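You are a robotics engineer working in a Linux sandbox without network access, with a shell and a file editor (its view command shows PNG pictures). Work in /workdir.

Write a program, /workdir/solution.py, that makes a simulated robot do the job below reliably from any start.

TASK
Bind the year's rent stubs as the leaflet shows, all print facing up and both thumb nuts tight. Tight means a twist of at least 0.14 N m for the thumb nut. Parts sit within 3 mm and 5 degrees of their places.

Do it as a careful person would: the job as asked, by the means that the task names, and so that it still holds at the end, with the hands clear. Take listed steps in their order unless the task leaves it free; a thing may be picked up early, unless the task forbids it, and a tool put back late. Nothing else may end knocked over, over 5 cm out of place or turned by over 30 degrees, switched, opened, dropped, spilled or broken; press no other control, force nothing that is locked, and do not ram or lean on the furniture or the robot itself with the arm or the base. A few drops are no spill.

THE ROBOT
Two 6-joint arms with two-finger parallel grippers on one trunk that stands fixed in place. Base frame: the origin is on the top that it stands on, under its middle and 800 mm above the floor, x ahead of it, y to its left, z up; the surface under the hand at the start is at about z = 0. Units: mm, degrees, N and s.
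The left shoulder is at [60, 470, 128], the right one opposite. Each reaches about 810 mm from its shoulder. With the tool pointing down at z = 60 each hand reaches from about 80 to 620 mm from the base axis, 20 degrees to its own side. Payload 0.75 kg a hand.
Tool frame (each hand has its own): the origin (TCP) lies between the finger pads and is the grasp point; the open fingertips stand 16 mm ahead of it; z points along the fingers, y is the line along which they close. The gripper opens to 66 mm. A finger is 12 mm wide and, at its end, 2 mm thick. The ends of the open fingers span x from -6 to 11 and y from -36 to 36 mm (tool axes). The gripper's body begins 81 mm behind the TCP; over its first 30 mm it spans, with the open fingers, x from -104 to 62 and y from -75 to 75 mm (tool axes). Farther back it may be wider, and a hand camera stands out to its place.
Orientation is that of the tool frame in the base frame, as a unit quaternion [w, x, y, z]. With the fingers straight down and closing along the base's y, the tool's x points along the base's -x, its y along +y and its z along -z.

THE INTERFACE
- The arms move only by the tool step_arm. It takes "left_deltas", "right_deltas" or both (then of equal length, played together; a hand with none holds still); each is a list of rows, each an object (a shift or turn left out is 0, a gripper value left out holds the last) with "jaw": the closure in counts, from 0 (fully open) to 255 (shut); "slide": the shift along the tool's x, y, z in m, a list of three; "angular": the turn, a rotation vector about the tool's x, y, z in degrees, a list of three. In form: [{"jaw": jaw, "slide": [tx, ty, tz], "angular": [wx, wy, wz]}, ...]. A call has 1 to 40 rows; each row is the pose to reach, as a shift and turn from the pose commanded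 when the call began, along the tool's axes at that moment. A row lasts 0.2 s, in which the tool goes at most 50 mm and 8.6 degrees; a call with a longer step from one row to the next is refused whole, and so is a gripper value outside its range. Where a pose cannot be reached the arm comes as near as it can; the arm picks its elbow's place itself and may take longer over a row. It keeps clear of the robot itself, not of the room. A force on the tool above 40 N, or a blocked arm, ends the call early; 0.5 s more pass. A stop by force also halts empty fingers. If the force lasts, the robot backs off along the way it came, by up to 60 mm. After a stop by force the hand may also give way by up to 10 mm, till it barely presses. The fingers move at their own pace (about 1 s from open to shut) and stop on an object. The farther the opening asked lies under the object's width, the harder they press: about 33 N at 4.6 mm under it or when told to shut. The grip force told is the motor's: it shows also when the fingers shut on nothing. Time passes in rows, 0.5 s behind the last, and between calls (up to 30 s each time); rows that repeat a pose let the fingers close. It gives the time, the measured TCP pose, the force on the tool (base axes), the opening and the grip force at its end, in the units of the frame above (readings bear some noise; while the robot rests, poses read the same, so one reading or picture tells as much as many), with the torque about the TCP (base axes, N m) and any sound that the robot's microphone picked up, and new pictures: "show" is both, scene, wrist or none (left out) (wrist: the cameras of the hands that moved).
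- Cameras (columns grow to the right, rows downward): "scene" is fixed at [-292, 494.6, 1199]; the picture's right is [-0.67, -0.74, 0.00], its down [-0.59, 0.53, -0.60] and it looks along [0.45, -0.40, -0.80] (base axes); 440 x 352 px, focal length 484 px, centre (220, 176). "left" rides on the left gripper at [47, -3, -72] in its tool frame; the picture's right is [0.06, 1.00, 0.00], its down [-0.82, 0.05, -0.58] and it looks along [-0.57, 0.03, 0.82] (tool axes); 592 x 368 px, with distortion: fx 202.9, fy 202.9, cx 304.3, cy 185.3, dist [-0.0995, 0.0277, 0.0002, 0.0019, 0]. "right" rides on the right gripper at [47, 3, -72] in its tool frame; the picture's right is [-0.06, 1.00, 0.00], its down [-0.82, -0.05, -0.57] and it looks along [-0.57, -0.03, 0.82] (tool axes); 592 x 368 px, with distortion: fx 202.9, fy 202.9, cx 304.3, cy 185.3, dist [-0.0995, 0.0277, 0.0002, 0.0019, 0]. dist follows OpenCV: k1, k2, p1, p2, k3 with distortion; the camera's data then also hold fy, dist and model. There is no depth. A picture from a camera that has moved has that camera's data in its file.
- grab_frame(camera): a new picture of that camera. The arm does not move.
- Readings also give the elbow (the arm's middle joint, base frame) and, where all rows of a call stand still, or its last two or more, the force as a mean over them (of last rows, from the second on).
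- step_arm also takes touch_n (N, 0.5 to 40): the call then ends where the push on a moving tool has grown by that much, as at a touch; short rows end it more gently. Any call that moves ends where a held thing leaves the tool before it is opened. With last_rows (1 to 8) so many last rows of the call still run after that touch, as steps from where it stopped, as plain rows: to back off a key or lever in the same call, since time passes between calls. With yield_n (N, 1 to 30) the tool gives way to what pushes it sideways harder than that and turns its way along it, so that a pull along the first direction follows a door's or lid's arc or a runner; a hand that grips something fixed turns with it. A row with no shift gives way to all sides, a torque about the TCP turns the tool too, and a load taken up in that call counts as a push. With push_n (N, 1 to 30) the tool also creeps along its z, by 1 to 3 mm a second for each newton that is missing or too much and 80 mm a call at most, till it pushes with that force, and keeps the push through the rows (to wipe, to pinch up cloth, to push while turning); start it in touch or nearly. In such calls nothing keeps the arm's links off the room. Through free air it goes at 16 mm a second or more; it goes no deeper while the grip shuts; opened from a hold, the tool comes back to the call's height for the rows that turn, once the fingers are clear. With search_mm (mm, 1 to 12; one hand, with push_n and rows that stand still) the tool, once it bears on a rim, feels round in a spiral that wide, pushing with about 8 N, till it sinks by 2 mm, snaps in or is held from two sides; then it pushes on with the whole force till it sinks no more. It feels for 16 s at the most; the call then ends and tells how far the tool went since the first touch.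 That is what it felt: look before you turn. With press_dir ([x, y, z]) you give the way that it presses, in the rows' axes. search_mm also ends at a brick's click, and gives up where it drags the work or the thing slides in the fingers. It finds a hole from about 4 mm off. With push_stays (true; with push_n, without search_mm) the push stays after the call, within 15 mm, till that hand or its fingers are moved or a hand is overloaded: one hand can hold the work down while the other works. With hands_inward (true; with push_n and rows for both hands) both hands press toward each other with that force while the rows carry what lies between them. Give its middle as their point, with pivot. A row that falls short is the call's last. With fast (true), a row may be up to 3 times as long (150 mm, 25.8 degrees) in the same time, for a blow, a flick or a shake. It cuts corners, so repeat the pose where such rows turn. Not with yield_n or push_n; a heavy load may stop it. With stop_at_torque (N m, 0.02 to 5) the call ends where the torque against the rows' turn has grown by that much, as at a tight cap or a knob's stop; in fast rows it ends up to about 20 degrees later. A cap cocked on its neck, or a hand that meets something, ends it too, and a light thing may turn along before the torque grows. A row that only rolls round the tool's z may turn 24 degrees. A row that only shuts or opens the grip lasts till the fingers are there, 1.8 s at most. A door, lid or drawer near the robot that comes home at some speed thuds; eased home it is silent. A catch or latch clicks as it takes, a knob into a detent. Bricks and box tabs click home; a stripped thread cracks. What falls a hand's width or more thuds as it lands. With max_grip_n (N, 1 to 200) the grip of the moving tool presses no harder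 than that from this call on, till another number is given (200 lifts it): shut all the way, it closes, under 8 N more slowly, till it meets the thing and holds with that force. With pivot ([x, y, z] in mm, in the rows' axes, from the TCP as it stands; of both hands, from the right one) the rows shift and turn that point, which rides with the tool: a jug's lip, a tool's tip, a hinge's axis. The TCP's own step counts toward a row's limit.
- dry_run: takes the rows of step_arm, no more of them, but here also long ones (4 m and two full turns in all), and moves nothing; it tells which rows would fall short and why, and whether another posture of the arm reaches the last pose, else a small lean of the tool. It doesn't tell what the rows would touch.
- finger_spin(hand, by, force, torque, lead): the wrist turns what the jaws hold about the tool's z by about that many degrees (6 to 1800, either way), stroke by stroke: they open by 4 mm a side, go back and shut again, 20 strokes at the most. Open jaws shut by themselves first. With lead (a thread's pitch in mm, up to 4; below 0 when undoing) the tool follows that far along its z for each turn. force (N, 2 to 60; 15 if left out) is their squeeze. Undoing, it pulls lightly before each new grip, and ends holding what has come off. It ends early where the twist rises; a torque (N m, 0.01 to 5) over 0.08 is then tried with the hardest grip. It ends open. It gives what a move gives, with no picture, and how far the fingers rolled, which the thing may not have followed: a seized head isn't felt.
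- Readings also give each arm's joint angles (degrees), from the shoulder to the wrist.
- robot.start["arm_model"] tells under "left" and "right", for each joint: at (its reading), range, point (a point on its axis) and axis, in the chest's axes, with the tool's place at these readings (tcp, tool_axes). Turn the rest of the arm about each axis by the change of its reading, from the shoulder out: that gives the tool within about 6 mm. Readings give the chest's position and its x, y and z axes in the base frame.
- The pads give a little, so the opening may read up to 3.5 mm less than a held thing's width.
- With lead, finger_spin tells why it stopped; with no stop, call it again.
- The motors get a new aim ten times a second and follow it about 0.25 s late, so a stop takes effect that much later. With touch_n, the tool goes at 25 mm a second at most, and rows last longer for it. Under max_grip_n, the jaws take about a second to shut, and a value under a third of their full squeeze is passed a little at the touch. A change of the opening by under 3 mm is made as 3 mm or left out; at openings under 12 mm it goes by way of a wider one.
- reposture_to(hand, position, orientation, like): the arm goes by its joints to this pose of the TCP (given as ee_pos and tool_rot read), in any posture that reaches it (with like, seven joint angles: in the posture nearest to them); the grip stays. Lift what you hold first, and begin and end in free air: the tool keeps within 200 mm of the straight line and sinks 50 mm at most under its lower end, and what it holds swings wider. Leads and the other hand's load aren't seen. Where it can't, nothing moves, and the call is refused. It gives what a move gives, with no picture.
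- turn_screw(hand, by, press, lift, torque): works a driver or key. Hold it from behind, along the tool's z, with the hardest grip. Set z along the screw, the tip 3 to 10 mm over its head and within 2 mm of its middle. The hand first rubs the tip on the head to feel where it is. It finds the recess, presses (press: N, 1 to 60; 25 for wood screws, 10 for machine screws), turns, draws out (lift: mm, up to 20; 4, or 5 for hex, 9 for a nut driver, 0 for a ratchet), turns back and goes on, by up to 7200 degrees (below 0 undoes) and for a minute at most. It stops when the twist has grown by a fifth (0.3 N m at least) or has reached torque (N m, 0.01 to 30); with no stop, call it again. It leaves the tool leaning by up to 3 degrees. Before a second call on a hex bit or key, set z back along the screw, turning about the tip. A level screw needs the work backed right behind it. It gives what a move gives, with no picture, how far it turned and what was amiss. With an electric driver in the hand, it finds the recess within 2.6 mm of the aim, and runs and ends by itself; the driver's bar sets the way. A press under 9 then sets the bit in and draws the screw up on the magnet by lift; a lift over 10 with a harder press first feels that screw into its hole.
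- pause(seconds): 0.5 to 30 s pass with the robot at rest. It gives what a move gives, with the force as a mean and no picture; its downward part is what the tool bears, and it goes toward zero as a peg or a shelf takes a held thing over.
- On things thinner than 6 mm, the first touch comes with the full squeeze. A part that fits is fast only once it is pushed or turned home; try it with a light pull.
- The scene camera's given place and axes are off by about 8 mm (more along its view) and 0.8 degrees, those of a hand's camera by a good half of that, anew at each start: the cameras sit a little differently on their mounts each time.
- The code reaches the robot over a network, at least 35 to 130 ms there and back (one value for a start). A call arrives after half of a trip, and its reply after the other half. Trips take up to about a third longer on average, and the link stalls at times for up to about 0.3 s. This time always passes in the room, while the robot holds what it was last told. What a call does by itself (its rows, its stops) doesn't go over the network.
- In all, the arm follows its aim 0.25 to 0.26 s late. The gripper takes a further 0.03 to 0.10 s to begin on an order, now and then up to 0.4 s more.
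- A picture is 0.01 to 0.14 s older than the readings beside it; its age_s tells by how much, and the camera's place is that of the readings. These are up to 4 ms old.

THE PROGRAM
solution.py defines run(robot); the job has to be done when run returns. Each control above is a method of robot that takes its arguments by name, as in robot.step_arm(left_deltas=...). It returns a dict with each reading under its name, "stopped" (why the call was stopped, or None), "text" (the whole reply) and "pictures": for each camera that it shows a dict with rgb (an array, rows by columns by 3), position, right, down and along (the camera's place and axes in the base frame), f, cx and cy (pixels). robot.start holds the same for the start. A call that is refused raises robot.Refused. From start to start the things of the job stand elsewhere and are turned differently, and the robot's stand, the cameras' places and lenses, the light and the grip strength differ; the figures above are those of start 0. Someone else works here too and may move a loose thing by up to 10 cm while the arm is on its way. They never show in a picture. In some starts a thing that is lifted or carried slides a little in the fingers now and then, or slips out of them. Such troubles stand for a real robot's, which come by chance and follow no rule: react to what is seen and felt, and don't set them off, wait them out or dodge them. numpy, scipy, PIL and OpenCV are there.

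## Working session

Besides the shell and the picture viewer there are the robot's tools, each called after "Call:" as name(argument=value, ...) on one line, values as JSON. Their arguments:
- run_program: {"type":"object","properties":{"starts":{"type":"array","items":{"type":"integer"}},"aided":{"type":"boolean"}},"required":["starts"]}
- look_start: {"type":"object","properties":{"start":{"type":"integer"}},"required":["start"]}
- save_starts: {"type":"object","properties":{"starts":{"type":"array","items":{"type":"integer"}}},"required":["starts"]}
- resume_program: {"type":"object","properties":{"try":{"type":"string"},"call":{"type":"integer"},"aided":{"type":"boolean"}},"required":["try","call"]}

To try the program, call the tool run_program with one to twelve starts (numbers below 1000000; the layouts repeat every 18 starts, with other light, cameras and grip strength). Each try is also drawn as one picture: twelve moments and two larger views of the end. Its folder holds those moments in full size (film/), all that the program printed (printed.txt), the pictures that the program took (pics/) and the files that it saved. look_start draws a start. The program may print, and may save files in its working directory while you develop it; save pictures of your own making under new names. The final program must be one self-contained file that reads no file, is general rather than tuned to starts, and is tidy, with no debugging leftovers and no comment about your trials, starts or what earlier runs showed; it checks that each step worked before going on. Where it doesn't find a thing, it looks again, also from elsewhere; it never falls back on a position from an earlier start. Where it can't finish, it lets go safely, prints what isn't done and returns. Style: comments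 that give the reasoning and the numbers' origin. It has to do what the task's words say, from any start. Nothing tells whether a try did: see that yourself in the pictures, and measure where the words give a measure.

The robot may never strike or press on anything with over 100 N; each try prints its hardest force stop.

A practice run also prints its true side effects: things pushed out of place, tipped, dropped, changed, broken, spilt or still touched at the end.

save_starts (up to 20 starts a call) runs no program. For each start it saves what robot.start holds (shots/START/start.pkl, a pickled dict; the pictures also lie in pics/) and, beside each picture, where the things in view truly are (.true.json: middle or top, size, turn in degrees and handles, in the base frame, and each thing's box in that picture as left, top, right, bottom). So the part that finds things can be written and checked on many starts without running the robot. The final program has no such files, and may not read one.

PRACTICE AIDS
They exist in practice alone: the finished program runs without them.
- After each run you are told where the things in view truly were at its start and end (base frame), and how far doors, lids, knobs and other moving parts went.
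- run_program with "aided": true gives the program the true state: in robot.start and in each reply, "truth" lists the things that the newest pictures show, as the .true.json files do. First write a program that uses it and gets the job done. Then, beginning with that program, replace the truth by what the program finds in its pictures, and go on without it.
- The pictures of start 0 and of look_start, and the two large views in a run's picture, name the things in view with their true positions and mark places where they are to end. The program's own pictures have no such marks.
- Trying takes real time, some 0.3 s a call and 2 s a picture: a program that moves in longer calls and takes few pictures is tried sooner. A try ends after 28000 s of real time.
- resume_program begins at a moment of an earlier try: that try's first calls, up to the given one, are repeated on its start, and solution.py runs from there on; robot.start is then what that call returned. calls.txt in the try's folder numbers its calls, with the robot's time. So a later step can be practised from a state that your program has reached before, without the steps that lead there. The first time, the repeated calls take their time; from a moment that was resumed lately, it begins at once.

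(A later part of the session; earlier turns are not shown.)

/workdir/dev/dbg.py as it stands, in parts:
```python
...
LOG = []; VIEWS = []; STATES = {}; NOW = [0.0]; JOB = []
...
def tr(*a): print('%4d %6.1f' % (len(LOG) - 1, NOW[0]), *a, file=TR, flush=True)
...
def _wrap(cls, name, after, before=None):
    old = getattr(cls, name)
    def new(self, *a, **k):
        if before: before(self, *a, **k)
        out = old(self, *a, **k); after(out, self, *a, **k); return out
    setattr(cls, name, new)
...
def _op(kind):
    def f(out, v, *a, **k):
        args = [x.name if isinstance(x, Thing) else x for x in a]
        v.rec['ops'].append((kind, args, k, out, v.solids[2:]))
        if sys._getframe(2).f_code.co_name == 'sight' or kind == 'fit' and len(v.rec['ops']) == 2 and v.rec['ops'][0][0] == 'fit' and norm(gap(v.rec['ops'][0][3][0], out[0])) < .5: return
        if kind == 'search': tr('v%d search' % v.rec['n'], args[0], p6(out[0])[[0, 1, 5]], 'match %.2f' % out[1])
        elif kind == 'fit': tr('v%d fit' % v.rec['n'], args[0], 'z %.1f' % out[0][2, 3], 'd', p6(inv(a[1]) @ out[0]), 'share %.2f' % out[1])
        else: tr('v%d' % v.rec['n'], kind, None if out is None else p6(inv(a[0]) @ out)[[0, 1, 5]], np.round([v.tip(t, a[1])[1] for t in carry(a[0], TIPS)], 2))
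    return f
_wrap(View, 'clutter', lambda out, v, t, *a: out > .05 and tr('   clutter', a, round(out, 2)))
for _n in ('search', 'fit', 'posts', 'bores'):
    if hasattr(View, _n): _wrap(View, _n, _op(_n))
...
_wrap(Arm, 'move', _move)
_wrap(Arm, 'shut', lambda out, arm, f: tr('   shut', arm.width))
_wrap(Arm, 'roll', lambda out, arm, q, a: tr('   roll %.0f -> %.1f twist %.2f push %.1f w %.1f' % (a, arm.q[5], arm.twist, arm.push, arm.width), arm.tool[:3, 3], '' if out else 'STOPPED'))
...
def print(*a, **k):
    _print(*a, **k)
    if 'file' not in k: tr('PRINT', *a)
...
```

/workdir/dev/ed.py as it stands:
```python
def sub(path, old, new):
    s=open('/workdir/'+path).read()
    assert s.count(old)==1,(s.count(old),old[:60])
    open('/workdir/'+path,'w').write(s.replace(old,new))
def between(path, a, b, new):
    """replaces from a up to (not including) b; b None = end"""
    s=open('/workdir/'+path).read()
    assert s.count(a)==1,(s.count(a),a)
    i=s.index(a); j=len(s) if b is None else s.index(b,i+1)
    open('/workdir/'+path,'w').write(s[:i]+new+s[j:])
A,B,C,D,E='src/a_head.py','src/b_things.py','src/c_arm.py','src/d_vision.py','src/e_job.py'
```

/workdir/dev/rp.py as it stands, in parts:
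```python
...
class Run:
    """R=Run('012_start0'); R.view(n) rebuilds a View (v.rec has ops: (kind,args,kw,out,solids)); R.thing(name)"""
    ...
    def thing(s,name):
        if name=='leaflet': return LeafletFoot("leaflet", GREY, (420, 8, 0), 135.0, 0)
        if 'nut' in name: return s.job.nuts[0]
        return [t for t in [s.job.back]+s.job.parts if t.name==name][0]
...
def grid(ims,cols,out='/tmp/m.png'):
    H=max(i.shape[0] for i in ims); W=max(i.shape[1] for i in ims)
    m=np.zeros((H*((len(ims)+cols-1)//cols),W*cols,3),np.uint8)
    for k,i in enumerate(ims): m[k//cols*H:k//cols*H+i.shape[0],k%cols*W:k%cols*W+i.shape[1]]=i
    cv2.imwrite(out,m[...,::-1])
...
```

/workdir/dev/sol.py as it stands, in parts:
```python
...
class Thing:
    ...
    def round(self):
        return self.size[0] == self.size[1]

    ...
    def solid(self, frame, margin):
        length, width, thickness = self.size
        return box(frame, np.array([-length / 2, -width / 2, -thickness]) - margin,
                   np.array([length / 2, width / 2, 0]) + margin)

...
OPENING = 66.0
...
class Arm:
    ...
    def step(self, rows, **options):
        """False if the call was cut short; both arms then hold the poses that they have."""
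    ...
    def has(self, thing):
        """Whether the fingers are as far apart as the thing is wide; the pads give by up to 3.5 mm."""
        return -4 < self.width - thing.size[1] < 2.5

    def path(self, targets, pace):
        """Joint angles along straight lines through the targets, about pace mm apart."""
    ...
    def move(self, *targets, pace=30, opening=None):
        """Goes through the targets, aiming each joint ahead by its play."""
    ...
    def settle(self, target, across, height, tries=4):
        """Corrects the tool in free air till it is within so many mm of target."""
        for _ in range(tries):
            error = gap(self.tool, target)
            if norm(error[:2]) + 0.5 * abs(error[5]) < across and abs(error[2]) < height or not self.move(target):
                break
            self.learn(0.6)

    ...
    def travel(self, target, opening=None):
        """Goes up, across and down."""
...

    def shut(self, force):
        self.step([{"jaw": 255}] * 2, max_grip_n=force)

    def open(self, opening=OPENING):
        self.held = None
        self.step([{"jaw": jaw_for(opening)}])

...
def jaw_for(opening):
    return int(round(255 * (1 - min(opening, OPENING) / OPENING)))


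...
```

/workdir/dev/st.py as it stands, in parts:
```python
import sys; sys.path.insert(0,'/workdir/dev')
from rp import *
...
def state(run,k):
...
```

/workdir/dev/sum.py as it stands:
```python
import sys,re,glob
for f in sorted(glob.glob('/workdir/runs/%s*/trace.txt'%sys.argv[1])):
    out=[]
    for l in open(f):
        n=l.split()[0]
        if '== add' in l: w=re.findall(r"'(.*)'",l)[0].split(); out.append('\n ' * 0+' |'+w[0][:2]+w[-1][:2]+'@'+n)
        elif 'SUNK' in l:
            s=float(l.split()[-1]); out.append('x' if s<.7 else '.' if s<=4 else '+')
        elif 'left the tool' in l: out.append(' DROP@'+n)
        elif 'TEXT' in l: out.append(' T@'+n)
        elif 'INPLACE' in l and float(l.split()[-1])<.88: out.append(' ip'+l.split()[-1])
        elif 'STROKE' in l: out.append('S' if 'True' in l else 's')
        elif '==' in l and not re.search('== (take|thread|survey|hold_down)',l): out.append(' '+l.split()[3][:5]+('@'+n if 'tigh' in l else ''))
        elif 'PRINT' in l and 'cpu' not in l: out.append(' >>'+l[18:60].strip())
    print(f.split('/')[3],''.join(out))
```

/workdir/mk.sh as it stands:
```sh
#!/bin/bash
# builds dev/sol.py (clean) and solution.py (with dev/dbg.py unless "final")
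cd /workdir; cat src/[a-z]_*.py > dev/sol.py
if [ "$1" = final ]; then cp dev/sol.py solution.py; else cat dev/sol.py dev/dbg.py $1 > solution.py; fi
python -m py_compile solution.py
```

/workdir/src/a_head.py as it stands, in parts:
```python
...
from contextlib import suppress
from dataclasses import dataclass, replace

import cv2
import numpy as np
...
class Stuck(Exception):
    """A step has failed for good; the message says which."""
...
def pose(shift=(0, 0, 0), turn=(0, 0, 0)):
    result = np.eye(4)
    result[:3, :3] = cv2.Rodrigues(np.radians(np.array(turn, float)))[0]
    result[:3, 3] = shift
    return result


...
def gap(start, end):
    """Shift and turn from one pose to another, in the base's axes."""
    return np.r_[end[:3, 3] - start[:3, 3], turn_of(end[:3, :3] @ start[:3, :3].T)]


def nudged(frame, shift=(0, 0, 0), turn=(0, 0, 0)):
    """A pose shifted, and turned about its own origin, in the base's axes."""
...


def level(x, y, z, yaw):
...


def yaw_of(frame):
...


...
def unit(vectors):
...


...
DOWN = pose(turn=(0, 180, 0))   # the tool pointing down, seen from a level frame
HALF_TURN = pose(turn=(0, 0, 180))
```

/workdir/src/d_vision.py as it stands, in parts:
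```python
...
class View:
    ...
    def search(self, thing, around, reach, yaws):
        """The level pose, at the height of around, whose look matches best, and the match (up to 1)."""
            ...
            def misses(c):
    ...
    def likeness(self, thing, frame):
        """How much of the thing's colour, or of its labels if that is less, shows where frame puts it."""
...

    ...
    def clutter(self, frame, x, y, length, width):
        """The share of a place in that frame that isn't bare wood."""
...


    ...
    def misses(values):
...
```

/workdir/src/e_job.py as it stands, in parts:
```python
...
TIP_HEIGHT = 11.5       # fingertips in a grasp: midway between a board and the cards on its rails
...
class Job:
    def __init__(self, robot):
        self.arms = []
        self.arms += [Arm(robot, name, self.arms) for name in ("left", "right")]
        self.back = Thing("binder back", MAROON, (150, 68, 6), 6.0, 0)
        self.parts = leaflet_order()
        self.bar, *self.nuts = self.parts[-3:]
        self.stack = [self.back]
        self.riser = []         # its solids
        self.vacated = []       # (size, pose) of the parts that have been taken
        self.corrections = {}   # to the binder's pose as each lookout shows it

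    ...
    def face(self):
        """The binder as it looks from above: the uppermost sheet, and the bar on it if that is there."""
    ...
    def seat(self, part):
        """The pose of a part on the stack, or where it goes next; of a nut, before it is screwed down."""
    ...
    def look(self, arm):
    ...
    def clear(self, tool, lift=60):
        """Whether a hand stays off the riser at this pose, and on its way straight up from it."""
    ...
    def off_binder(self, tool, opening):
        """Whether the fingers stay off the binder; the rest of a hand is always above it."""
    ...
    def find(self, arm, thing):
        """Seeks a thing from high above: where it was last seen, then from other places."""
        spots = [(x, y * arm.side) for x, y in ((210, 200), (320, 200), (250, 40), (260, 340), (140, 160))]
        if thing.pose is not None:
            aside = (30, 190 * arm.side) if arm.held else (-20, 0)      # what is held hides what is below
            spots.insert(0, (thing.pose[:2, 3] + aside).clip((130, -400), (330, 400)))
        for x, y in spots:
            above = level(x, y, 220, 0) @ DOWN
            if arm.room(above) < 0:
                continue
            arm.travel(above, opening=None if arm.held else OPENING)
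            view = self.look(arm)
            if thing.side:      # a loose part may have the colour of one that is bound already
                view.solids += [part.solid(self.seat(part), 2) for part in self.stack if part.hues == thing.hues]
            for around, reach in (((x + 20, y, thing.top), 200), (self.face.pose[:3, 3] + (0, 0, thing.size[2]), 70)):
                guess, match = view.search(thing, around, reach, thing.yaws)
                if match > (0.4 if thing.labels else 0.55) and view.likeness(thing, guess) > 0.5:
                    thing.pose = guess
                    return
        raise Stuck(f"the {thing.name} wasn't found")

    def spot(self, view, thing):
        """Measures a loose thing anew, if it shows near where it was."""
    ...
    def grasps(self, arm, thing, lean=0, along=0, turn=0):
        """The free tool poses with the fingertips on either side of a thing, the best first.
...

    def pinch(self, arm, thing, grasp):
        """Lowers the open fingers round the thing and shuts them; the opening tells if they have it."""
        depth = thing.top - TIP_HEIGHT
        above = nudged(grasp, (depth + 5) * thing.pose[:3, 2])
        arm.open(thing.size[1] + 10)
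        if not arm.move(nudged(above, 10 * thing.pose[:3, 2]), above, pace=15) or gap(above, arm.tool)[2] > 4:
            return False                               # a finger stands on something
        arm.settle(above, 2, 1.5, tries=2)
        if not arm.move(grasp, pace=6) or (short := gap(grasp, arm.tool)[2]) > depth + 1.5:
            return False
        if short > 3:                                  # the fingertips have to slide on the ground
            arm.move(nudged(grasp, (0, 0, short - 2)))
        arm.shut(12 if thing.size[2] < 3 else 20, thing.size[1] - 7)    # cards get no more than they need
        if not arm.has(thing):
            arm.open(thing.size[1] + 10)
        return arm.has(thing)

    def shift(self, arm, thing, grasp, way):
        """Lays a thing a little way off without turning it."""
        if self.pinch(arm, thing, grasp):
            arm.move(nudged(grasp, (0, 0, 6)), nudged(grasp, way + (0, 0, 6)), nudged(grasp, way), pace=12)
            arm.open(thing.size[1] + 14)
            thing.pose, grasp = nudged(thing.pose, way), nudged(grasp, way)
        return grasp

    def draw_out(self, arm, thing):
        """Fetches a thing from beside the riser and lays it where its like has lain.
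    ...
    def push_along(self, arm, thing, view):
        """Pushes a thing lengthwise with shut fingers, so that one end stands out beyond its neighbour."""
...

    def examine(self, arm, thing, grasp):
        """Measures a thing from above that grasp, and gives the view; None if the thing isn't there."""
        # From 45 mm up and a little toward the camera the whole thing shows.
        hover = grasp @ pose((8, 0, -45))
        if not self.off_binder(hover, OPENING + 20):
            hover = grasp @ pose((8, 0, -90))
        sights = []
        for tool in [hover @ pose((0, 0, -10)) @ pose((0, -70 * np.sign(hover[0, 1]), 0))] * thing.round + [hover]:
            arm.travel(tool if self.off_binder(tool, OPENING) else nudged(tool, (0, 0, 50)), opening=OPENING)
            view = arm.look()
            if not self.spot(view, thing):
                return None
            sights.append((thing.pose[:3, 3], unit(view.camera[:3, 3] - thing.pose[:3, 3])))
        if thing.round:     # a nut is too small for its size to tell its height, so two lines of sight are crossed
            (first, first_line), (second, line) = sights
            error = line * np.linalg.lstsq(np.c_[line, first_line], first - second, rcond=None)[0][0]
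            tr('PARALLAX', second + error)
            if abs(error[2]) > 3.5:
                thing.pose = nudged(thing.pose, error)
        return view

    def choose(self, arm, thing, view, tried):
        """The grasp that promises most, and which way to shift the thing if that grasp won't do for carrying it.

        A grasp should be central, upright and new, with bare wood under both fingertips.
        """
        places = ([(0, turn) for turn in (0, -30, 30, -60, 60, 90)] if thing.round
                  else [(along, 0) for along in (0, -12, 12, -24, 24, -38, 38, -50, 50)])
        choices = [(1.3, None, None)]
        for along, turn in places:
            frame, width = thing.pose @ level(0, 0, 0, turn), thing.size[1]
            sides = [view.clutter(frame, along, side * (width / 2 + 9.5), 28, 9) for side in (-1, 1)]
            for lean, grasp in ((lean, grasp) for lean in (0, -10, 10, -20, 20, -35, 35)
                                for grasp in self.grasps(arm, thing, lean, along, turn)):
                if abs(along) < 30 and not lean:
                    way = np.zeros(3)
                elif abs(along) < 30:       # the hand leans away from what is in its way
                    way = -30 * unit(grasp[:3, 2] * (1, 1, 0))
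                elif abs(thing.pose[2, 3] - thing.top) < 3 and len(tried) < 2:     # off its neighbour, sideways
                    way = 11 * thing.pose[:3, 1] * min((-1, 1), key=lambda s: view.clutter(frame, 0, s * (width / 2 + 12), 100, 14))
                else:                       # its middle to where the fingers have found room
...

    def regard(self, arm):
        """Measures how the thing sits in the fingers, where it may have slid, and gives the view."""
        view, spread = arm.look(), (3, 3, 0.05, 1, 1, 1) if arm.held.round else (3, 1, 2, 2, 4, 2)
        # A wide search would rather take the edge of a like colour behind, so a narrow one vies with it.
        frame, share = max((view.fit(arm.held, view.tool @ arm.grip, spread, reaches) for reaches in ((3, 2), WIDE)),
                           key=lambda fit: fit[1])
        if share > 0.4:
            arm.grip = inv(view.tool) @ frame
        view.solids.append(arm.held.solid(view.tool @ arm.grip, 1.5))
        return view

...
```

```bash
cd /workdir && cat > /tmp/e.py <<'EOF'
import sys; sys.path.insert(0,'/workdir/dev')
from ed import *
between(E,"            if thing.side:      # a loose part may","        raise Stuck(f\"the {thing.name} wasn't found",'''            found = [((x + 20, y, thing.top), 200)]
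            if thing.side:      # a part may have fallen on the binder, or look like one that is bound already
                found.append((self.face.pose[:3, 3] + (0, 0, thing.size[2]), 70))
                view.solids += [part.solid(self.seat(part), 2) for part in self.stack if part.hues == thing.hues]
            guess, match = max((view.search(thing, *field, thing.yaws) for field in found), key=lambda one: one[1])
            if match > (0.4 if thing.labels else 0.55) and view.likeness(thing, guess) > 0.5:
                thing.pose = guess
                return
'''.replace('found = [','fields = [').replace('found.append','fields.append').replace('in found','in fields'))
between(E,"    def pinch(self","    def shift(self",'''    def pinch(self, arm, thing, grasp):
        """Lowers the open fingers round the thing and shuts them; the opening tells if they have it."""
        self.misses.append(grasp)
        up, depth = thing.pose[:3, 2], thing.top - TIP_HEIGHT
        above = nudged(grasp, (depth + 5) * up)
        arm.open(thing.size[1] + 10)
        if not arm.move(nudged(above, max(0, gap(above, arm.tool)[:3] @ up) * up), above, pace=15):
            return False
        if gap(above, arm.tool)[2] > 4:                # a finger stands on something
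            return False
        arm.settle(above, 2, 1.5, tries=2)
        if not arm.move(grasp, pace=6) or (short := gap(grasp, arm.tool)[2]) > depth + 1.5:
            return False
        if short > 3:                                  # fingertips on the ground have to slide on it
            arm.move(nudged(grasp, (0, 0, short - 2)))
        arm.shut(12 if thing.size[2] < 3 else 20, thing.size[1] - 7)    # cards get no more than they need
        if arm.has(thing):
            self.misses.clear()
        else:
            arm.open(thing.size[1] + 10)
        return arm.has(thing)

''')
sub(E,"        self.corrections = {}","        self.misses = []        # the grasps that have failed since one held\n        self.corrections = {}")
between(E,"    def examine(self","    def regard(self",'''    def examine(self, arm, thing, grasp):
        """Measures a thing from above that grasp, and gives the view; None if the thing isn't there."""
        # From 45 mm up and a little toward the camera the whole thing shows.
        hover = grasp @ pose((8, 0, -45))
        if not self.off_binder(hover, OPENING):
            hover = grasp @ pose((25, 0, -90))
        # A nut is too small for its size to tell its height, so that line of sight is crossed with a plumb one.
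        sights = []
        for tool in [grasp @ pose((-40, 0, -90)), hover] if thing.round else [hover]:
            arm.travel(tool, opening=OPENING)
            view = arm.look()
            if not self.spot(view, thing):
                return None
            sights.append((thing.pose[:3, 3], view.camera[:3, 3] - thing.pose[:3, 3]))
        if thing.round:
            (first, plumb), (second, slant) = sights
            error = slant * np.linalg.lstsq(np.c_[slant, plumb], first - second, rcond=None)[0][0]
            if abs(error[2]) > 3.5:
                thing.pose = nudged(thing.pose, error)
            tr('PARALLAX', second + error)
        return view

    def way_for(self, thing, view, grasp, lean, along):
        """Which way to shift a thing if that grasp is too far out, or leans, and so won't do for carrying it."""
        if abs(along) < 30:         # a hand leans away from what is in its way
            return -30 * unit(grasp[:3, 2] * (1, 1, 0)) * bool(lean)
        room = [view.clutter(thing.pose, 0, side * (thing.size[1] / 2 + 12), 100, 14) for side in (-1, 1)]
        if min(room) < 0.1 < max(room) and abs(thing.pose[2, 3] - thing.top) < 3:     # off its one neighbour
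            return 11 * np.sign(room[0] - room[1]) * thing.pose[:3, 1] * (1, 1, 0)
        return along * thing.pose[:3, 0] * (1, 1, 0)        # its middle to where the fingers have found room

    def choose(self, arm, thing, view, shifts):
        """The grasp that promises most, with its way_for: central, upright, new, and over bare wood."""
        places = ([(0, turn) for turn in (0, -30, 30, -60, 60, 90)] if thing.round
                  else [(along, 0) for along in (0, -12, 12, -24, 24, -38, 38, -50, 50)])
        best, width = (np.inf, None, None), thing.size[1]
        for (along, turn), lean in product(places, (0, -10, 10, -20, 20, -35, 35)):
            frame = thing.pose @ level(0, 0, 0, turn)
            crowd = max(view.clutter(frame, along, side * (width / 2 + 9.5), 28, 9) for side in (-1, 1))
            cost = min(2 * crowd, 0.8) + (1 + shifts / 2) * norm((along, 2 * lean, turn / 3)) / 120
            for grasp in self.grasps(arm, thing, lean, along, turn) if cost < best[0] else ():
                way = self.way_for(thing, view, grasp, lean, along)
                if (all(self.off_binder(tool, width + 10) and self.clear(tool, 10) for tool in (grasp, nudged(grasp, way)))
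                        and not any(norm(gap(tool, miss)) < 9 for tool in (grasp, grasp @ HALF_TURN) for miss in self.misses)):
                    best = (cost, grasp, way)
                    tr('CHOICE', along, turn, lean, round(crowd, 2), round(cost, 2), way)
                    break
        return best[1:]

    def take(self, arm, thing):
        """Picks a thing up from wherever it lies now."""
        shifts = 0
        for _ in range(20):
            if thing.pose is None:
                self.find(arm, thing)
            aimed = self.grasps(arm, thing)
            if not aimed:
                self.draw_out(arm, thing)
                continue
            view = self.examine(arm, thing, aimed[0])
            if view is None:
                self.find(arm, thing)
                continue
            if not any(norm(gap(aimed[0], grasp)) < 12 for grasp in self.grasps(arm, thing)):
                continue        # it is measured best from right above
            grasp, way = self.choose(arm, thing, view, shifts)
            if grasp is None or len(self.misses) > 3:
                self.push_along(arm, thing, view)
                self.misses.clear()
            elif way.any():
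                self.shift(arm, thing, grasp, way)
                shifts += 1
            elif self.pinch(arm, thing, grasp):
                if thing.round:
                    thing.pose = level(*thing.pose[:3, 3], yaw_of(grasp @ DOWN))
                self.vacated.append((thing.size, thing.pose))
                arm.held, arm.grip = thing, inv(arm.tool) @ thing.pose
                arm.grip[1, 3] = 0                          # the fingers centre it
                arm.move(nudged(grasp, (0, 0, 30)), pace=15)
                self.regard(arm)
                return
        raise Stuck(f"the {thing.name} couldn't be picked up")

''')
sub(A,"from dataclasses import dataclass, replace\n","from dataclasses import dataclass, replace\nfrom itertools import product\n")
sub(C,'''    def shut(self, force):
        self.step([{"jaw": 255}] * 2, max_grip_n=force)''','''    def shut(self, force, opening=0):
        self.step([{"jaw": jaw_for(opening)}] * 2, max_grip_n=force)''')
sub('dev/dbg.py',"_wrap(View, 'clutter', lambda out, v, t, *a: out > .05 and tr('   clutter', a, round(out, 2)))\n","_wrap(Job, 'spot', lambda out, job, v, t: tr('SPOT', 'v%d' % v.rec['n'], t.name, out, t.pose[:3, 3], 'yaw %.0f' % yaw_of(t.pose), 'tilt', np.degrees(t.pose[2, :2]).round(), 'share %.2f' % max([o[3][1] for o in v.rec['ops'] if o[0] == 'fit'], default=0)))\n")
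sub('dev/dbg.py',"lambda out, arm, f: tr('   shut', arm.width)","lambda out, arm, *f: tr('   shut', arm.width, LOG[-1][2][arm.name + '_finger_force'])")
sub('dev/dbg.py',"if sys._getframe(2).f_code.co_name == 'sight' or","if sys._getframe(2).f_code.co_name in ('sight', 'spot') or")
EOF
python /tmp/e.py && ./mk.sh && cat > /tmp/f.py <<'E'
import sys; sys.path.insert(0,'/workdir/dev')
from st import *
sol.tr=lambda *a: None
# offline: re-run spot+choose on the stored hover views, and nut searches
for run in ('028_start1','028_start2','028_start4','028_start9','028_start13','028_start14'):
    R,job=state(run,1); out=[]
    for n,r in enumerate(R.V):
        fits=[o for o in r['ops'] if o[0]=='fit']
        if r['by'].startswith('take') and fits:
            t=R.thing(fits[0][1][0]); t.pose=fits[0][1][1]; v=R.view(n); job.back.pose=r['back']; job.stack=([job.back]+job.parts)[:r['stack']]
            t0=time.time(); ok=job.spot(v,t); g,w=job.choose(v.arm,t,v,0)
            d=None if g is None else (inv(t.pose)@g@pose((0,0,16)))[0,3].round()
            if not ok or d!=0 or abs(t.pose[2,:2]).max()>.02: out.append(f"v{n} {t.name[:7]} {ok} z{t.pose[2,3]:.0f} tilt{np.degrees(t.pose[2,:2]).round()} al {d} way {None if w is None else w[:2].round()} {time.time()-t0:.1f}s")
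        if r['by'].startswith('find') and r['ops'] and r['ops'][0][1][0]!='cover':
            o=r['ops'][0]; t=R.thing(o[1][0]); v=R.view(n); job.back.pose=r['back']; job.stack=([job.back]+job.parts)[:r['stack']]
            v.solids += [p.solid(job.seat(p), 2) for p in job.stack if p.hues == t.hues]
            a=v.search(t,*o[1][1:]); b=v.search(t,job.face.pose[:3,3]+(0,0,t.size[2]),70,t.yaws)
            out.append(f"v{n} find {t.name[:7]} old {o[3][1]:.2f} new {a[1]:.2f} d {norm(gap(a[0],o[3][0])):.0f} top {b[1]:.2f}")
    print(run,*out,sep='\n  ')
E
python /tmp/f.py
```

```text
028_start1
  v26 pink st True z21 tilt[ 0. -0.] al 24.0 way [0. 0.] 0.1s
028_start2
  v26 pink st True z19 tilt[ 0. -0.] al 24.0 way [ 0. 30.] 0.1s
  v55 green s True z19 tilt[ 0. -0.] al -24.0 way [0. 0.] 0.1s
  v56 green s True z19 tilt[ 0. -0.] al -24.0 way [0. 0.] 0.1s
  v57 green s True z19 tilt[ 0. -0.] al -24.0 way [0. 0.] 0.1s
  v63 green d True z17 tilt[-0.  0.] al 12.0 way [-0. -0.] 0.1s
  v65 green d True z1 tilt[-0. -0.] al 24.0 way [ -3. -30.] 0.1s
028_start4
  v26 pink st True z18 tilt[ 0. -0.] al 24.0 way [0. 0.] 0.1s
028_start9
  v26 pink st True z19 tilt[-0. -0.] al 38.0 way [-11.   1.] 0.1s
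  v35 pink di True z18 tilt[12.  9.] al 0.0 way [-0.  0.] 0.3s
  v36 pink di True z18 tilt[13.  9.] al -12.0 way [-0.  0.] 0.3s
  v59 pink di True z18 tilt[12.  9.] al -0.0 way [-0.  0.] 0.2s
  v60 pink di True z18 tilt[12. 10.] al 0.0 way [-0.  0.] 0.3s
  v61 pink di True z18 tilt[12.  9.] al -0.0 way [-0.  0.] 0.3s
  v82 green s True z19 tilt[ 0. -0.] al -12.0 way [0. 0.] 0.1s
  v83 green s True z19 tilt[-0. -0.] al -12.0 way [ 0. -0.] 0.1s
  v84 green s True z19 tilt[0. 0.] al -12.0 way [0. 0.] 0.1s
  v85 green s True z19 tilt[ 0. -0.] al -24.0 way [0. 0.] 0.1s
  v86 green s True z19 tilt[0. 0.] al -12.0 way [-0.  0.] 0.1s
  v95 green d True z14 tilt[-0. 11.] al -0.0 way [-0.  0.] 0.1s
  v96 green d True z9 tilt[-6. 10.] al -38.0 way [ 3. 38.] 0.3s
  v97 green d True z14 tilt[-1. 12.] al -38.0 way [11. -2.] 0.2s
  v98 green d True z15 tilt[-0. 13.] al -38.0 way [11. -1.] 0.1s
  v99 green d True z15 tilt[-0. 14.] al -0.0 way [-0.  0.] 0.1s
  v100 green d True z16 tilt[ 0. 13.] al -38.0 way [11. -1.] 0.1s
  v101 green d True z15 tilt[-0. 13.] al 12.0 way [-0.  0.] 0.1s
  v102 green d True z15 tilt[-0. 13.] al 24.0 way [-0.  0.] 0.1s
  v103 green d True z15 tilt[-0. 12.] al 12.0 way [-0.  0.] 0.1s
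  v104 green d True z15 tilt[-0. 12.] al -0.0 way [-0.  0.] 0.1s
  v105 green d True z15 tilt[-0. 11.] al -0.0 way [-0.  0.] 0.1s
  v106 green d True z14 tilt[-0. 11.] al -24.0 way [-0.  0.] 0.1s
028_start13
  v26 pink st True z20 tilt[ 0. -0.] al 24.0 way [0. 0.] 0.1s
028_start14
  v26 pink st True z21 tilt[ 0. -0.] al 24.0 way [0. 0.] 0.1s
```

```bash
cd /workdir && python - <<'EOF'
import sys; sys.path.insert(0,'/workdir/dev')
from ed import *
sub(E,"        if abs(along) < 30:         # a hand","        if abs(along) < 20:         # a hand")
sub(E,"min(2 * crowd, 0.8)","min(3 * crowd, 0.8)")
EOF
./mk.sh; sed -i "s/r\['by'\].startswith('find')/r['by'].endswith('<find')/; s/if r\['by'\].startswith('take') and fits:/if n==26:/" /tmp/f.py; python /tmp/f.py; python - <<'E'
import sys; sys.path.insert(0,'/workdir/dev')
from rp import *
grid([Run(r).view(n).rgb[:,100:500] for r,n in (('028_start1',26),('028_start2',26),('028_start9',35),('028_start9',96))],2)
E
```

```text
028_start1
  v26 pink st True z21 tilt[ 0. -0.] al 38.0 way [-11.  -0.] 0.1s
  v29 find pink st old 0.89 new 0.89 d 0 top 0.12
028_start2
  v26 pink st True z19 tilt[ 0. -0.] al 24.0 way [-11.   0.] 0.1s
028_start4
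  v26 pink st True z18 tilt[ 0. -0.] al 38.0 way [-11.  -1.] 0.1s
  v77 find clamp b old 0.93 new 0.92 d 2 top 0.52
  v84 find right t old 0.90 new 0.91 d 2 top 0.17
  v91 find right t old 0.89 new 0.89 d 0 top 0.48
028_start9
  v26 pink st True z19 tilt[-0. -0.] al 38.0 way [-11.   1.] 0.1s
  v34 find pink di old 0.75 new 0.83 d 0 top 0.39
  v58 find pink di old 0.77 new 0.86 d 6 top 0.39
  v81 find green s old 0.94 new 0.94 d 0 top 0.12
  v94 find green d old 0.86 new 0.94 d 2 top 0.32
028_start13
  v26 pink st True z20 tilt[ 0. -0.] al 38.0 way [-11.  -2.] 0.1s
  v83 find clamp b old 0.92 new 0.91 d 0 top 0.46
  v89 find right t old 0.96 new 1.00 d 73 top 0.18
  v98 find right t old 0.94 new 1.00 d 0 top 0.45
028_start14
  v26 pink st True z21 tilt[ 0. -0.] al 38.0 way [-11.  -2.] 0.1s
  v80 find clamp b old 0.92 new 0.92 d 0 top 0.49
  v86 find right t old 0.97 new 1.00 d 0 top 0.18
  v109 find right t old 0.87 new 0.91 d 2 top 0.47
```

View /tmp/m.png

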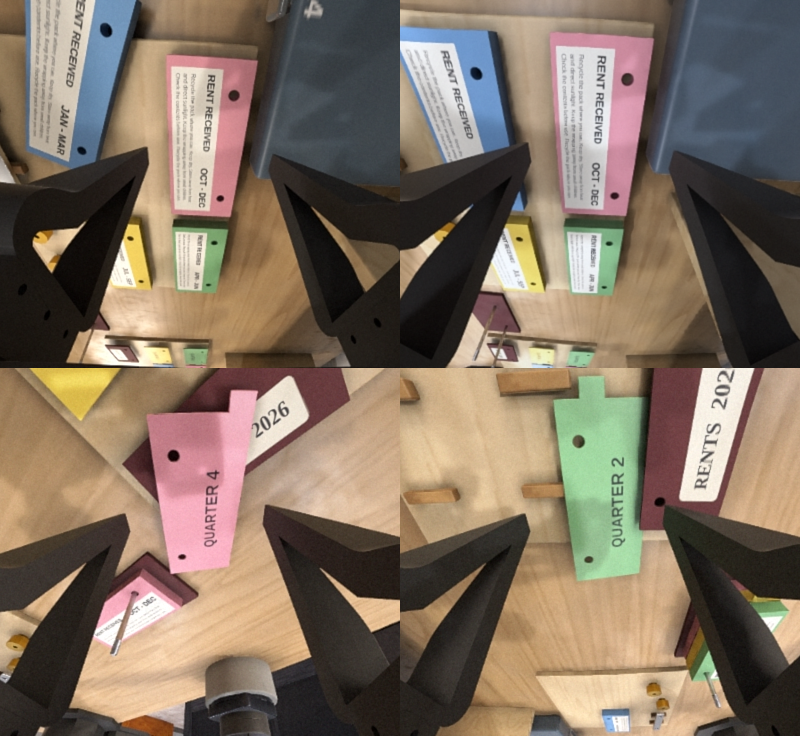

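```bash
cd /workdir
./mk.sh
```

```text
(no output)
```

Call:
run_program(starts=[1,2,3,5,6,9])

```text
start 1: the program ran to its end; ended at 979 s after 648 calls; force stops 0; side effects: none; picture: runs/031_start1/film.png
truly, at the start (base frame, mm): binder back middle [304.0, -2.0, 37.0], turned 0.0 degrees; stub block middle [390.0, 352.0, 14.0], turned -87.0 degrees; divider middle [433.0, -292.0, 16.0], turned -85.0 degrees; stub block middle [313.0, 212.0, 14.0], turned -87.0 degrees; divider middle [339.0, -163.0, 16.0], turned -85.0 degrees; stub block middle [396.0, 216.0, 14.0], turned -87.0 degrees; divider middle [422.0, -156.0, 16.0], turned -85.0 degrees; stub block middle [300.0, 388.0, 14.0], turned -111.0 degrees; divider middle [350.0, -298.0, 16.0], turned -85.0 degrees; binder cover middle [256.0, -165.0, 17.0], turned -85.0 degrees; clamp bar middle [224.0, 345.0, 17.0], turned -87.0 degrees; thumb nut middle [229.0, 245.0, 15.0], turned -87.0 degrees; thumb nut middle [231.0, 190.0, 15.0], turned -87.0 degrees; stub board middle [310.0, 278.0, 8.0], turned -87.0 degrees; divider board middle [344.0, -228.0, 8.0], turned -85.0 degrees; binder leaflet middle [622.0, 68.0, 268.0], turned -90.0 degrees
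truly, at the end (base frame, mm): binder back middle [192.0, 15.0, 37.0], turned -93.0 degrees; stub block middle [193.0, 14.0, 11.0], turned -93.0 degrees; divider middle [193.0, 11.0, 18.0], turned -93.0 degrees; stub block middle [193.0, 15.0, 24.0], turned -93.0 degrees; divider middle [193.0, 11.0, 30.0], turned -92.0 degrees; stub block middle [193.0, 16.0, 36.0], turned -93.0 degrees; divider middle [192.0, 11.0, 42.0], turned -92.0 degrees; stub block middle [192.0, 15.0, 49.0], turned -93.0 degrees; divider middle [193.0, 11.0, 55.0], turned -93.0 degrees; binder cover middle [193.0, 16.0, 57.0], turned -93.0 degrees; clamp bar middle [208.0, 15.0, 60.0], turned -93.0 degrees; thumb nut middle [206.0, -25.0, 70.0], turned 159.0 degrees; thumb nut middle [209.0, 54.0, 69.0], turned 124.0 degrees; stub board middle [310.0, 278.0, 8.0], turned -87.0 degrees; divider board middle [344.0, -228.0, 8.0], turned -85.0 degrees; receipt pad middle [294.0, -536.0, 3.0], turned -84.0 degrees
truly, parts that move: postage label printer print button slides from 0 (shut) to 2 (open) mm: -0 at the start, -0 to -0 on the way, -0 at the end; punch waste drawer slides from 0 (shut) to 120 (open) mm: 0 at the start, 0 to 0 on the way, 0 at the end; top left bench drawer slides from 0 (shut) to 450 (open) mm: 0 at the start, 0 to 0 on the way, 0 at the end
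The stubs are bound and both thumb nuts are tight.
cpu 48

start 2: the program ran to its end; ended at 1114 s after 753 calls; force stops 2, the hardest at 46 N; side effects: none; picture: runs/031_start2/film.png
truly, at the start (base frame, mm): binder back middle [242.0, 22.0, 37.0], turned -21.0 degrees; stub block middle [371.0, 331.0, 14.0], turned -91.0 degrees; divider middle [322.0, -321.0, 16.0], turned -98.0 degrees; stub block middle [286.0, 196.0, 14.0], turned -91.0 degrees; divider middle [259.0, -174.0, 16.0], turned -98.0 degrees; stub block middle [369.0, 195.0, 14.0], turned -91.0 degrees; divider middle [341.0, -186.0, 16.0], turned -98.0 degrees; stub block middle [288.0, 332.0, 14.0], turned -91.0 degrees; divider middle [240.0, -309.0, 16.0], turned -98.0 degrees; binder cover middle [177.0, -158.0, 17.0], turned -98.0 degrees; clamp bar middle [205.0, 333.0, 17.0], turned -91.0 degrees; thumb nut middle [230.0, 235.0, 15.0], turned 99.0 degrees; thumb nut middle [209.0, 170.0, 15.0], turned 115.0 degrees; stub board middle [287.0, 262.0, 8.0], turned -91.0 degrees; divider board middle [250.0, -239.0, 8.0], turned -98.0 degrees; binder leaflet middle [571.0, 37.0, 268.0], turned -88.0 degrees
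truly, at the end (base frame, mm): binder back middle [191.0, 21.0, 37.0], turned -104.0 degrees; stub block middle [192.0, 21.0, 11.0], turned -104.0 degrees; divider middle [190.0, 17.0, 18.0], turned -104.0 degrees; stub block middle [191.0, 21.0, 24.0], turned -104.0 degrees; divider middle [189.0, 17.0, 30.0], turned -104.0 degrees; stub block middle [192.0, 21.0, 36.0], turned -104.0 degrees; divider middle [191.0, 17.0, 42.0], turned -104.0 degrees; stub block middle [192.0, 22.0, 48.0], turned -105.0 degrees; divider middle [190.0, 18.0, 55.0], turned -105.0 degrees; binder cover middle [192.0, 22.0, 57.0], turned -105.0 degrees; clamp bar middle [206.0, 18.0, 60.0], turned -104.0 degrees; thumb nut middle [196.0, -21.0, 69.0], turned -56.0 degrees; thumb nut middle [216.0, 56.0, 69.0], turned -152.0 degrees; divider board middle [250.0, -239.0, 8.0], turned -98.0 degrees; stub board middle [287.0, 262.0, 8.0], turned -91.0 degrees; receipt pad middle [223.0, -550.0, 3.0], turned -88.0 degrees
truly, parts that move: postage label printer print button slides from 0 (shut) to 2 (open) mm: -0 at the start, -0 to -0 on the way, -0 at the end; punch waste drawer slides from 0 (shut) to 120 (open) mm: 0 at the start, 0 to 0 on the way, 0 at the end
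The stubs are bound and both thumb nuts are tight.
cpu 43

start 3: the program ran to its end; ended at 1035 s after 652 calls; force stops 0; side effects: none; picture: runs/031_start3/film.png
truly, at the start (base frame, mm): binder back middle [265.0, 52.0, 37.0], turned 5.0 degrees; stub block middle [347.0, 363.0, 14.0], turned -84.0 degrees; divider middle [404.0, -258.0, 16.0], turned -79.0 degrees; stub block middle [280.0, 218.0, 14.0], turned -84.0 degrees; divider middle [296.0, -140.0, 16.0], turned -79.0 degrees; stub block middle [362.0, 228.0, 14.0], turned -84.0 degrees; divider middle [378.0, -124.0, 16.0], turned -79.0 degrees; stub block middle [264.0, 354.0, 14.0], turned -84.0 degrees; divider middle [322.0, -274.0, 16.0], turned -79.0 degrees; binder cover middle [214.0, -152.0, 17.0], turned -79.0 degrees; clamp bar middle [182.0, 344.0, 17.0], turned -84.0 degrees; thumb nut middle [193.0, 245.0, 15.0], turned -84.0 degrees; thumb nut middle [220.0, 179.0, 15.0], turned 3.0 degrees; stub board middle [272.0, 284.0, 8.0], turned -84.0 degrees; divider board middle [309.0, -204.0, 8.0], turned -79.0 degrees; binder leaflet middle [603.0, 101.0, 268.0], turned -85.0 degrees
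truly, at the end (base frame, mm): binder back middle [198.0, 31.0, 37.0], turned -88.0 degrees; stub block middle [198.0, 31.0, 11.0], turned -88.0 degrees; divider middle [199.0, 27.0, 18.0], turned -88.0 degrees; stub block middle [198.0, 32.0, 24.0], turned -88.0 degrees; divider middle [198.0, 27.0, 30.0], turned -88.0 degrees; stub block middle [198.0, 32.0, 36.0], turned -89.0 degrees; divider middle [198.0, 27.0, 42.0], turned -88.0 degrees; stub block middle [198.0, 31.0, 49.0], turned -88.0 degrees; divider middle [199.0, 27.0, 55.0], turned -88.0 degrees; binder cover middle [198.0, 31.0, 57.0], turned -88.0 degrees; clamp bar middle [214.0, 32.0, 61.0], turned -88.0 degrees; thumb nut middle [214.0, -8.0, 70.0], turned 149.0 degrees; thumb nut middle [212.0, 72.0, 70.0], turned -114.0 degrees; stub board middle [272.0, 284.0, 8.0], turned -84.0 degrees; divider board middle [309.0, -204.0, 8.0], turned -79.0 degrees; receipt pad middle [311.0, -530.0, 3.0], turned -81.0 degrees
truly, parts that move: punch waste drawer slides from 0 (shut) to 120 (open) mm: 0 at the start, 0 to 0 on the way, 0 at the end; postage label printer print button slides from 0 (shut) to 2 (open) mm: -0 at the start, -0 to -0 on the way, -0 at the end; calculator clear key slides from 0 (shut) to 2 (open) mm: -0 at the start, -0 to -0 on the way, -0 at the end; label roll lid turns from 0 (shut) to 100 (open) degrees: -0 at the start, -0 to -0 on the way, -0 at the end; calculator one key slides from 0 (shut) to 2 (open) mm: -0 at the start, -0 to -0 on the way, -0 at the end
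The stubs are bound and both thumb nuts are tight.
cpu 40

start 5: the program ran to its end; ended at 1190 s after 757 calls; force stops 0; side effects: none; picture: runs/031_start5/film.png
truly, at the start (base frame, mm): binder back middle [281.0, 8.0, 37.0], turned 154.0 degrees; stub block middle [380.0, 332.0, 14.0], turned -88.0 degrees; divider middle [416.0, -287.0, 16.0], turned -82.0 degrees; stub block middle [301.0, 193.0, 14.0], turned -88.0 degrees; divider middle [315.0, -164.0, 16.0], turned -82.0 degrees; stub block middle [384.0, 196.0, 14.0], turned -88.0 degrees; divider middle [397.0, -152.0, 16.0], turned -82.0 degrees; stub block middle [293.0, 374.0, 14.0], turned -68.0 degrees; divider middle [334.0, -299.0, 16.0], turned -82.0 degrees; binder cover middle [232.0, -171.0, 17.0], turned -82.0 degrees; clamp bar middle [214.0, 326.0, 17.0], turned -88.0 degrees; thumb nut middle [217.0, 226.0, 15.0], turned -88.0 degrees; thumb nut middle [224.0, 184.0, 15.0], turned 56.0 degrees; stub board middle [299.0, 259.0, 8.0], turned -88.0 degrees; divider board middle [324.0, -229.0, 8.0], turned -82.0 degrees; binder leaflet middle [626.0, 46.0, 268.0], turned -92.0 degrees
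truly, at the end (base frame, mm): binder back middle [139.0, 97.0, 37.0], turned -84.0 degrees; stub block middle [139.0, 97.0, 11.0], turned -84.0 degrees; divider middle [139.0, 93.0, 18.0], turned -84.0 degrees; stub block middle [139.0, 97.0, 24.0], turned -84.0 degrees; divider middle [139.0, 93.0, 30.0], turned -84.0 degrees; stub block middle [139.0, 97.0, 36.0], turned -84.0 degrees; divider middle [139.0, 93.0, 42.0], turned -84.0 degrees; stub block middle [139.0, 97.0, 48.0], turned -84.0 degrees; divider middle [141.0, 92.0, 55.0], turned -84.0 degrees; binder cover middle [140.0, 97.0, 57.0], turned -84.0 degrees; clamp bar middle [155.0, 98.0, 60.0], turned -83.0 degrees; thumb nut middle [150.0, 138.0, 69.0], turned 48.0 degrees; thumb nut middle [159.0, 58.0, 69.0], turned -98.0 degrees; stub board middle [300.0, 259.0, 8.0], turned -89.0 degrees; divider board middle [324.0, -229.0, 8.0], turned -82.0 degrees; receipt pad middle [272.0, -555.0, 3.0], turned -85.0 degrees
truly, parts that move: postage label printer print button slides from 0 (shut) to 2 (open) mm: -0 at the start, -0 to -0 on the way, -0 at the end; punch waste drawer slides from 0 (shut) to 120 (open) mm: 0 at the start, 0 to 0 on the way, 0 at the end; top left bench drawer slides from 0 (shut) to 450 (open) mm: 0 at the start, 0 to 0 on the way, 0 at the end
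The stubs are bound and both thumb nuts are tight.
cpu 50

start 6: the program ran to its end; ended at 1418 s after 758 calls; force stops 0; side effects: none; picture: runs/031_start6/film.png
truly, at the start (base frame, mm): binder back middle [276.0, 47.0, 37.0], turned -30.0 degrees; stub block middle [397.0, 349.0, 14.0], turned -92.0 degrees; divider middle [346.0, -292.0, 16.0], turned -94.0 degrees; stub block middle [308.0, 216.0, 14.0], turned -92.0 degrees; divider middle [273.0, -151.0, 16.0], turned -94.0 degrees; stub block middle [391.0, 213.0, 14.0], turned -92.0 degrees; divider middle [356.0, -157.0, 16.0], turned -94.0 degrees; stub block middle [314.0, 352.0, 14.0], turned -92.0 degrees; divider middle [263.0, -286.0, 16.0], turned -94.0 degrees; binder cover middle [191.0, -140.0, 17.0], turned -94.0 degrees; clamp bar middle [231.0, 356.0, 17.0], turned -92.0 degrees; stub board middle [311.0, 282.0, 8.0], turned -92.0 degrees; divider board middle [268.0, -216.0, 8.0], turned -94.0 degrees; binder leaflet middle [623.0, 36.0, 268.0], turned -91.0 degrees; punch lever middle [652.0, 491.0, 288.0], turned to -0.0 degrees (shut 0.0, open 60.0); leaflet riser middle [604.0, 37.0, 68.0], turned -91.0 degrees
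truly, at the end (base frame, mm): binder back middle [223.0, 43.0, 37.0], turned -103.0 degrees; stub block middle [222.0, 43.0, 12.0], turned -103.0 degrees; divider middle [222.0, 39.0, 18.0], turned -103.0 degrees; stub block middle [223.0, 43.0, 24.0], turned -102.0 degrees; divider middle [222.0, 39.0, 30.0], turned -102.0 degrees; stub block middle [223.0, 44.0, 37.0], turned -102.0 degrees; divider middle [222.0, 38.0, 43.0], turned -103.0 degrees; stub block middle [223.0, 42.0, 49.0], turned -103.0 degrees; divider middle [223.0, 40.0, 55.0], turned -103.0 degrees; binder cover middle [224.0, 44.0, 58.0], turned -103.0 degrees; clamp bar middle [230.0, 40.0, 61.0], turned -91.0 degrees; thumb nut middle [248.0, 269.0, 15.0], turned -22.0 degrees; thumb nut middle [254.0, 200.0, 15.0], turned 23.0 degrees; stub board middle [311.0, 282.0, 8.0], turned -92.0 degrees; divider board middle [268.0, -216.0, 8.0], turned -94.0 degrees; receipt pad middle [227.0, -528.0, 3.0], turned -89.0 degrees
truly, parts that move: punch lever turns from 0 (shut) to 60 (open) degrees: -0 at the start, -0 to -0 on the way, -0 at the end; postage label printer print button slides from 0 (shut) to 2 (open) mm: -0 at the start, -0 to -0 on the way, -0 at the end; punch waste drawer slides from 0 (shut) to 120 (open) mm: 0 at the start, 0 to 0 on the way, 0 at the end; top left bench drawer slides from 0 (shut) to 450 (open) mm: 0 at the start, 0 to 0 on the way, 0 at the end; label roll lid turns from 0 (shut) to 100 (open) degrees: -0 at the start, -0 to -0 on the way, -0 at the end
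Stopped: the right thumb nut wouldn't go over the posts. Not done: right thumb nut, left thumb nut, tightening the thumb nuts.
cpu 84

start 9: the program ran to its end; ended at 967 s after 626 calls; force stops 0; side effects: none; picture: runs/031_start9/film.png
truly, at the start (base frame, mm): binder back middle [309.0, -13.0, 37.0], turned -34.0 degrees; stub block middle [431.0, 287.0, 14.0], turned -93.0 degrees; divider middle [398.0, -362.0, 16.0], turned -97.0 degrees; stub block middle [339.0, 156.0, 14.0], turned -93.0 degrees; divider middle [332.0, -217.0, 16.0], turned -97.0 degrees; stub block middle [422.0, 151.0, 14.0], turned -93.0 degrees; divider middle [415.0, -227.0, 16.0], turned -97.0 degrees; stub block middle [348.0, 292.0, 14.0], turned -93.0 degrees; divider middle [316.0, -352.0, 16.0], turned -97.0 degrees; binder cover middle [250.0, -203.0, 17.0], turned -97.0 degrees; clamp bar middle [265.0, 297.0, 17.0], turned -93.0 degrees; thumb nut middle [259.0, 197.0, 15.0], turned -93.0 degrees; thumb nut middle [275.0, 128.0, 15.0], turned -120.0 degrees; divider board middle [324.0, -282.0, 8.0], turned -97.0 degrees; stub board middle [343.0, 222.0, 8.0], turned -93.0 degrees; binder leaflet middle [621.0, -12.0, 268.0], turned -94.0 degrees
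truly, at the end (base frame, mm): binder back middle [195.0, -8.0, 37.0], turned -106.0 degrees; stub block middle [195.0, -8.0, 11.0], turned -106.0 degrees; divider middle [193.0, -12.0, 17.0], turned -106.0 degrees; stub block middle [196.0, -8.0, 24.0], turned -106.0 degrees; divider middle [194.0, -11.0, 30.0], turned -106.0 degrees; stub block middle [196.0, -7.0, 36.0], turned -106.0 degrees; divider middle [194.0, -12.0, 42.0], turned -106.0 degrees; stub block middle [195.0, -8.0, 49.0], turned -106.0 degrees; divider middle [195.0, -11.0, 55.0], turned -106.0 degrees; binder cover middle [195.0, -8.0, 57.0], turned -106.0 degrees; clamp bar middle [210.0, -12.0, 60.0], turned -106.0 degrees; thumb nut middle [220.0, 27.0, 69.0], turned 9.0 degrees; thumb nut middle [198.0, -50.0, 69.0], turned 71.0 degrees; divider board middle [324.0, -282.0, 8.0], turned -97.0 degrees; stub board middle [343.0, 222.0, 8.0], turned -93.0 degrees; top left bench drawer middle [263.0, 334.0, -148.0], slid to 0.0 (shut 0.0, open 450.0)
truly, parts that move: postage label printer print button slides from 0 (shut) to 2 (open) mm: -0 at the start, -0 to -0 on the way, -0 at the end; punch waste drawer slides from 0 (shut) to 120 (open) mm: 0 at the start, 0 to 0 on the way, 0 at the end; top left bench drawer slides from 0 (shut) to 450 (open) mm: 0 at the start, 0 to 0 on the way, 0 at the end
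The stubs are bound and both thumb nuts are tight.
cpu 39
```

```bash
cd /workdir; python dev/sum.py 031; grep -h PARALLAX runs/031*/trace.txt | awk '{printf "%s ", $NF}'; echo; grep -h "STROKE True" runs/031*/trace.txt | cut -c13-; grep TEXT runs/031_start2/trace.txt | cut -c1-200
```

```text
031_start1  bring |pibl@67 shift+ |pidi@95+ |yebl@114+ |yedi@133+ |grbl@155+ |grdi@174 draw_ shift.+ |blbl@208 DROP@217 find.+ |bldi@244.+ |coco@267x.+ |clba@294 findxxx.+ |rinu@339 find......x..xxx.+ |lenu@435 find find.+ tight@466sssssssS tight@545sssssssS tight@627S >>The stubs are bound and both thumb nuts ar
031_start2  bring |pibl@67 shift T@78 T@87 shift+ |pidi@119.+ |yebl@142+ |yedi@161.+ |grbl@184 draw_ shift.+ |grdi@220.+ |blbl@241 DROP@252 ip0.02 ip0.01 find shift shift shift.+ |bldi@307. DROP@324 |coco@330+ |clba@350 find.+ |rinu@377 findx.+ |lenu@411 findxxxxxxxxxx put_b findxxxxx.+ tight@564sssssssS tight@652sssssssS tight@733S >>The stubs are bound and both thumb nuts ar
031_start3  bring |pibl@67 shift.+ |pidi@96.+ |yebl@117.+ |yedi@138+ |grbl@157.+ |grdi@178+ |blbl@198.+ |bldi@220 DROP@228 find DROP@242 find DROP@256 find shift T@268 shift T@277.+ |coco@304.+ |clba@328 find..xx+ |rinu@381 findx.+ |lenu@416 findx.+ tight@449sssssssS tight@533sssssssS tight@612S >>The stubs are bound and both thumb nuts ar
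031_start5  bring |pibl@67 shift shift+ |pidi@104.+ |yebl@128+ |yedi@147. |grbl@168+ |grdi@188.+ |blbl@212xxx+ |bldi@254.+ |coco@277x.+ |clba@307 find.+ ip0.67 ip0.68 find find find find find find find find find find find find DROP@394 find shift find.+ |rinu@442 findxxx.+ |lenu@493 findxxx.+ tight@540sssssssS tight@628sssssssS tight@737S >>The stubs are bound and both thumb nuts ar
031_start6  bring |pibl@67 shift+ |pidi@97+ |yebl@121.+ |yedi@145.+ |grbl@166+ |grdi@189.+ |blbl@212+ |bldi@232+ |coco@252x+ |clba@280 find.+ ip0.69 ip0.67 find find ip0.71 ip0.71 find find find find find find findxx+ |rinu@422 find find find find find find find find find find find put_b find find find find find find find find find find find put_b find find find find find find find find find find find put_b find find find find find find find find find find find put_b find find find find find find find find find find find put_b find find find find find find find find find find find put_b find >>Stopped: the right thumb nut wouldn't go o give_
031_start9  bring |pibl@67 shift+ |pidi@95.+ |yebl@116.+ |yedi@137.+ |grbl@158.+ |grdi@179 draw_ shift DROP@203 find.+ |blbl@231.+ |bldi@254.+ |coco@275.+ |clba@297 find.+ |rinu@321 findxxx.+ |lenu@371 find DROP@383 findxx+ tight@427sssssssS tight@514sssssssS tight@606S >>The stubs are bound and both thumb nuts ar
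26.55] 26.59] 26.16] ] 26.45] 26.49] 26.06] 26.01] 26.83] 26.19] 26.96] 26.61] 26.82] 27.98] 26.68] 26.05] 25.91] 27.15] 
STROKE True [0.15 0.13 0.16 0.16 0.19 0.21] fric 0.116
STROKE True [0.02 0.05 0.1  0.18 0.16 0.2 ] fric 0.115
STROKE True [0.18 0.1  0.2  0.19] fric 0.116
STROKE True [0.18 0.17 0.13 0.18 0.17 0.24] fric 0.122
STROKE True [0.06 0.12 0.1  0.11 0.2  0.4 ] fric 0.121
STROKE True [0.18 0.23 0.15] fric 0.122
STROKE True [0.06 0.13 0.14 0.03 0.18 0.23] fric 0.118
STROKE True [0.03 0.09 0.08 0.14 0.21 0.22] fric 0.087
STROKE True [0.18 0.13 0.08 0.17 0.19] fric 0.118
STROKE True [0.17 0.18 0.15 0.17 0.18 0.32] fric 0.092
STROKE True [ 0.07  0.1   0.11  0.21 -0.07  0.19] fric 0.111
STROKE True [0.18 0.31 0.13] fric 0.092
STROKE True [0.15 0.18 0.16 0.12 0.16 0.29] fric 0.112
STROKE True [0.08 0.11 0.12 0.14 0.13 0.31] fric 0.104
STROKE True [ 0.18  0.32 -0.02  0.16] fric 0.112
  78  147.4 TEXT step_arm stopped in row 5 (left hand): the force on the tool passed its limit at 44 N (the readings are from after the stop); the commanded pose is now the measured one
  87  158.1 TEXT step_arm stopped in row 5 (left hand): the force on the tool passed its limit at 46 N (the readings are from after the stop); the commanded pose is now the measured one
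 252  404.1 TEXT step_arm stopped in row 11 (left hand): the held thing left the tool; the commanded pose is now the measured one
 324  513.0 TEXT step_arm stopped in row 5 (right hand): the held thing left the tool; the commanded pose is now the measured one
```

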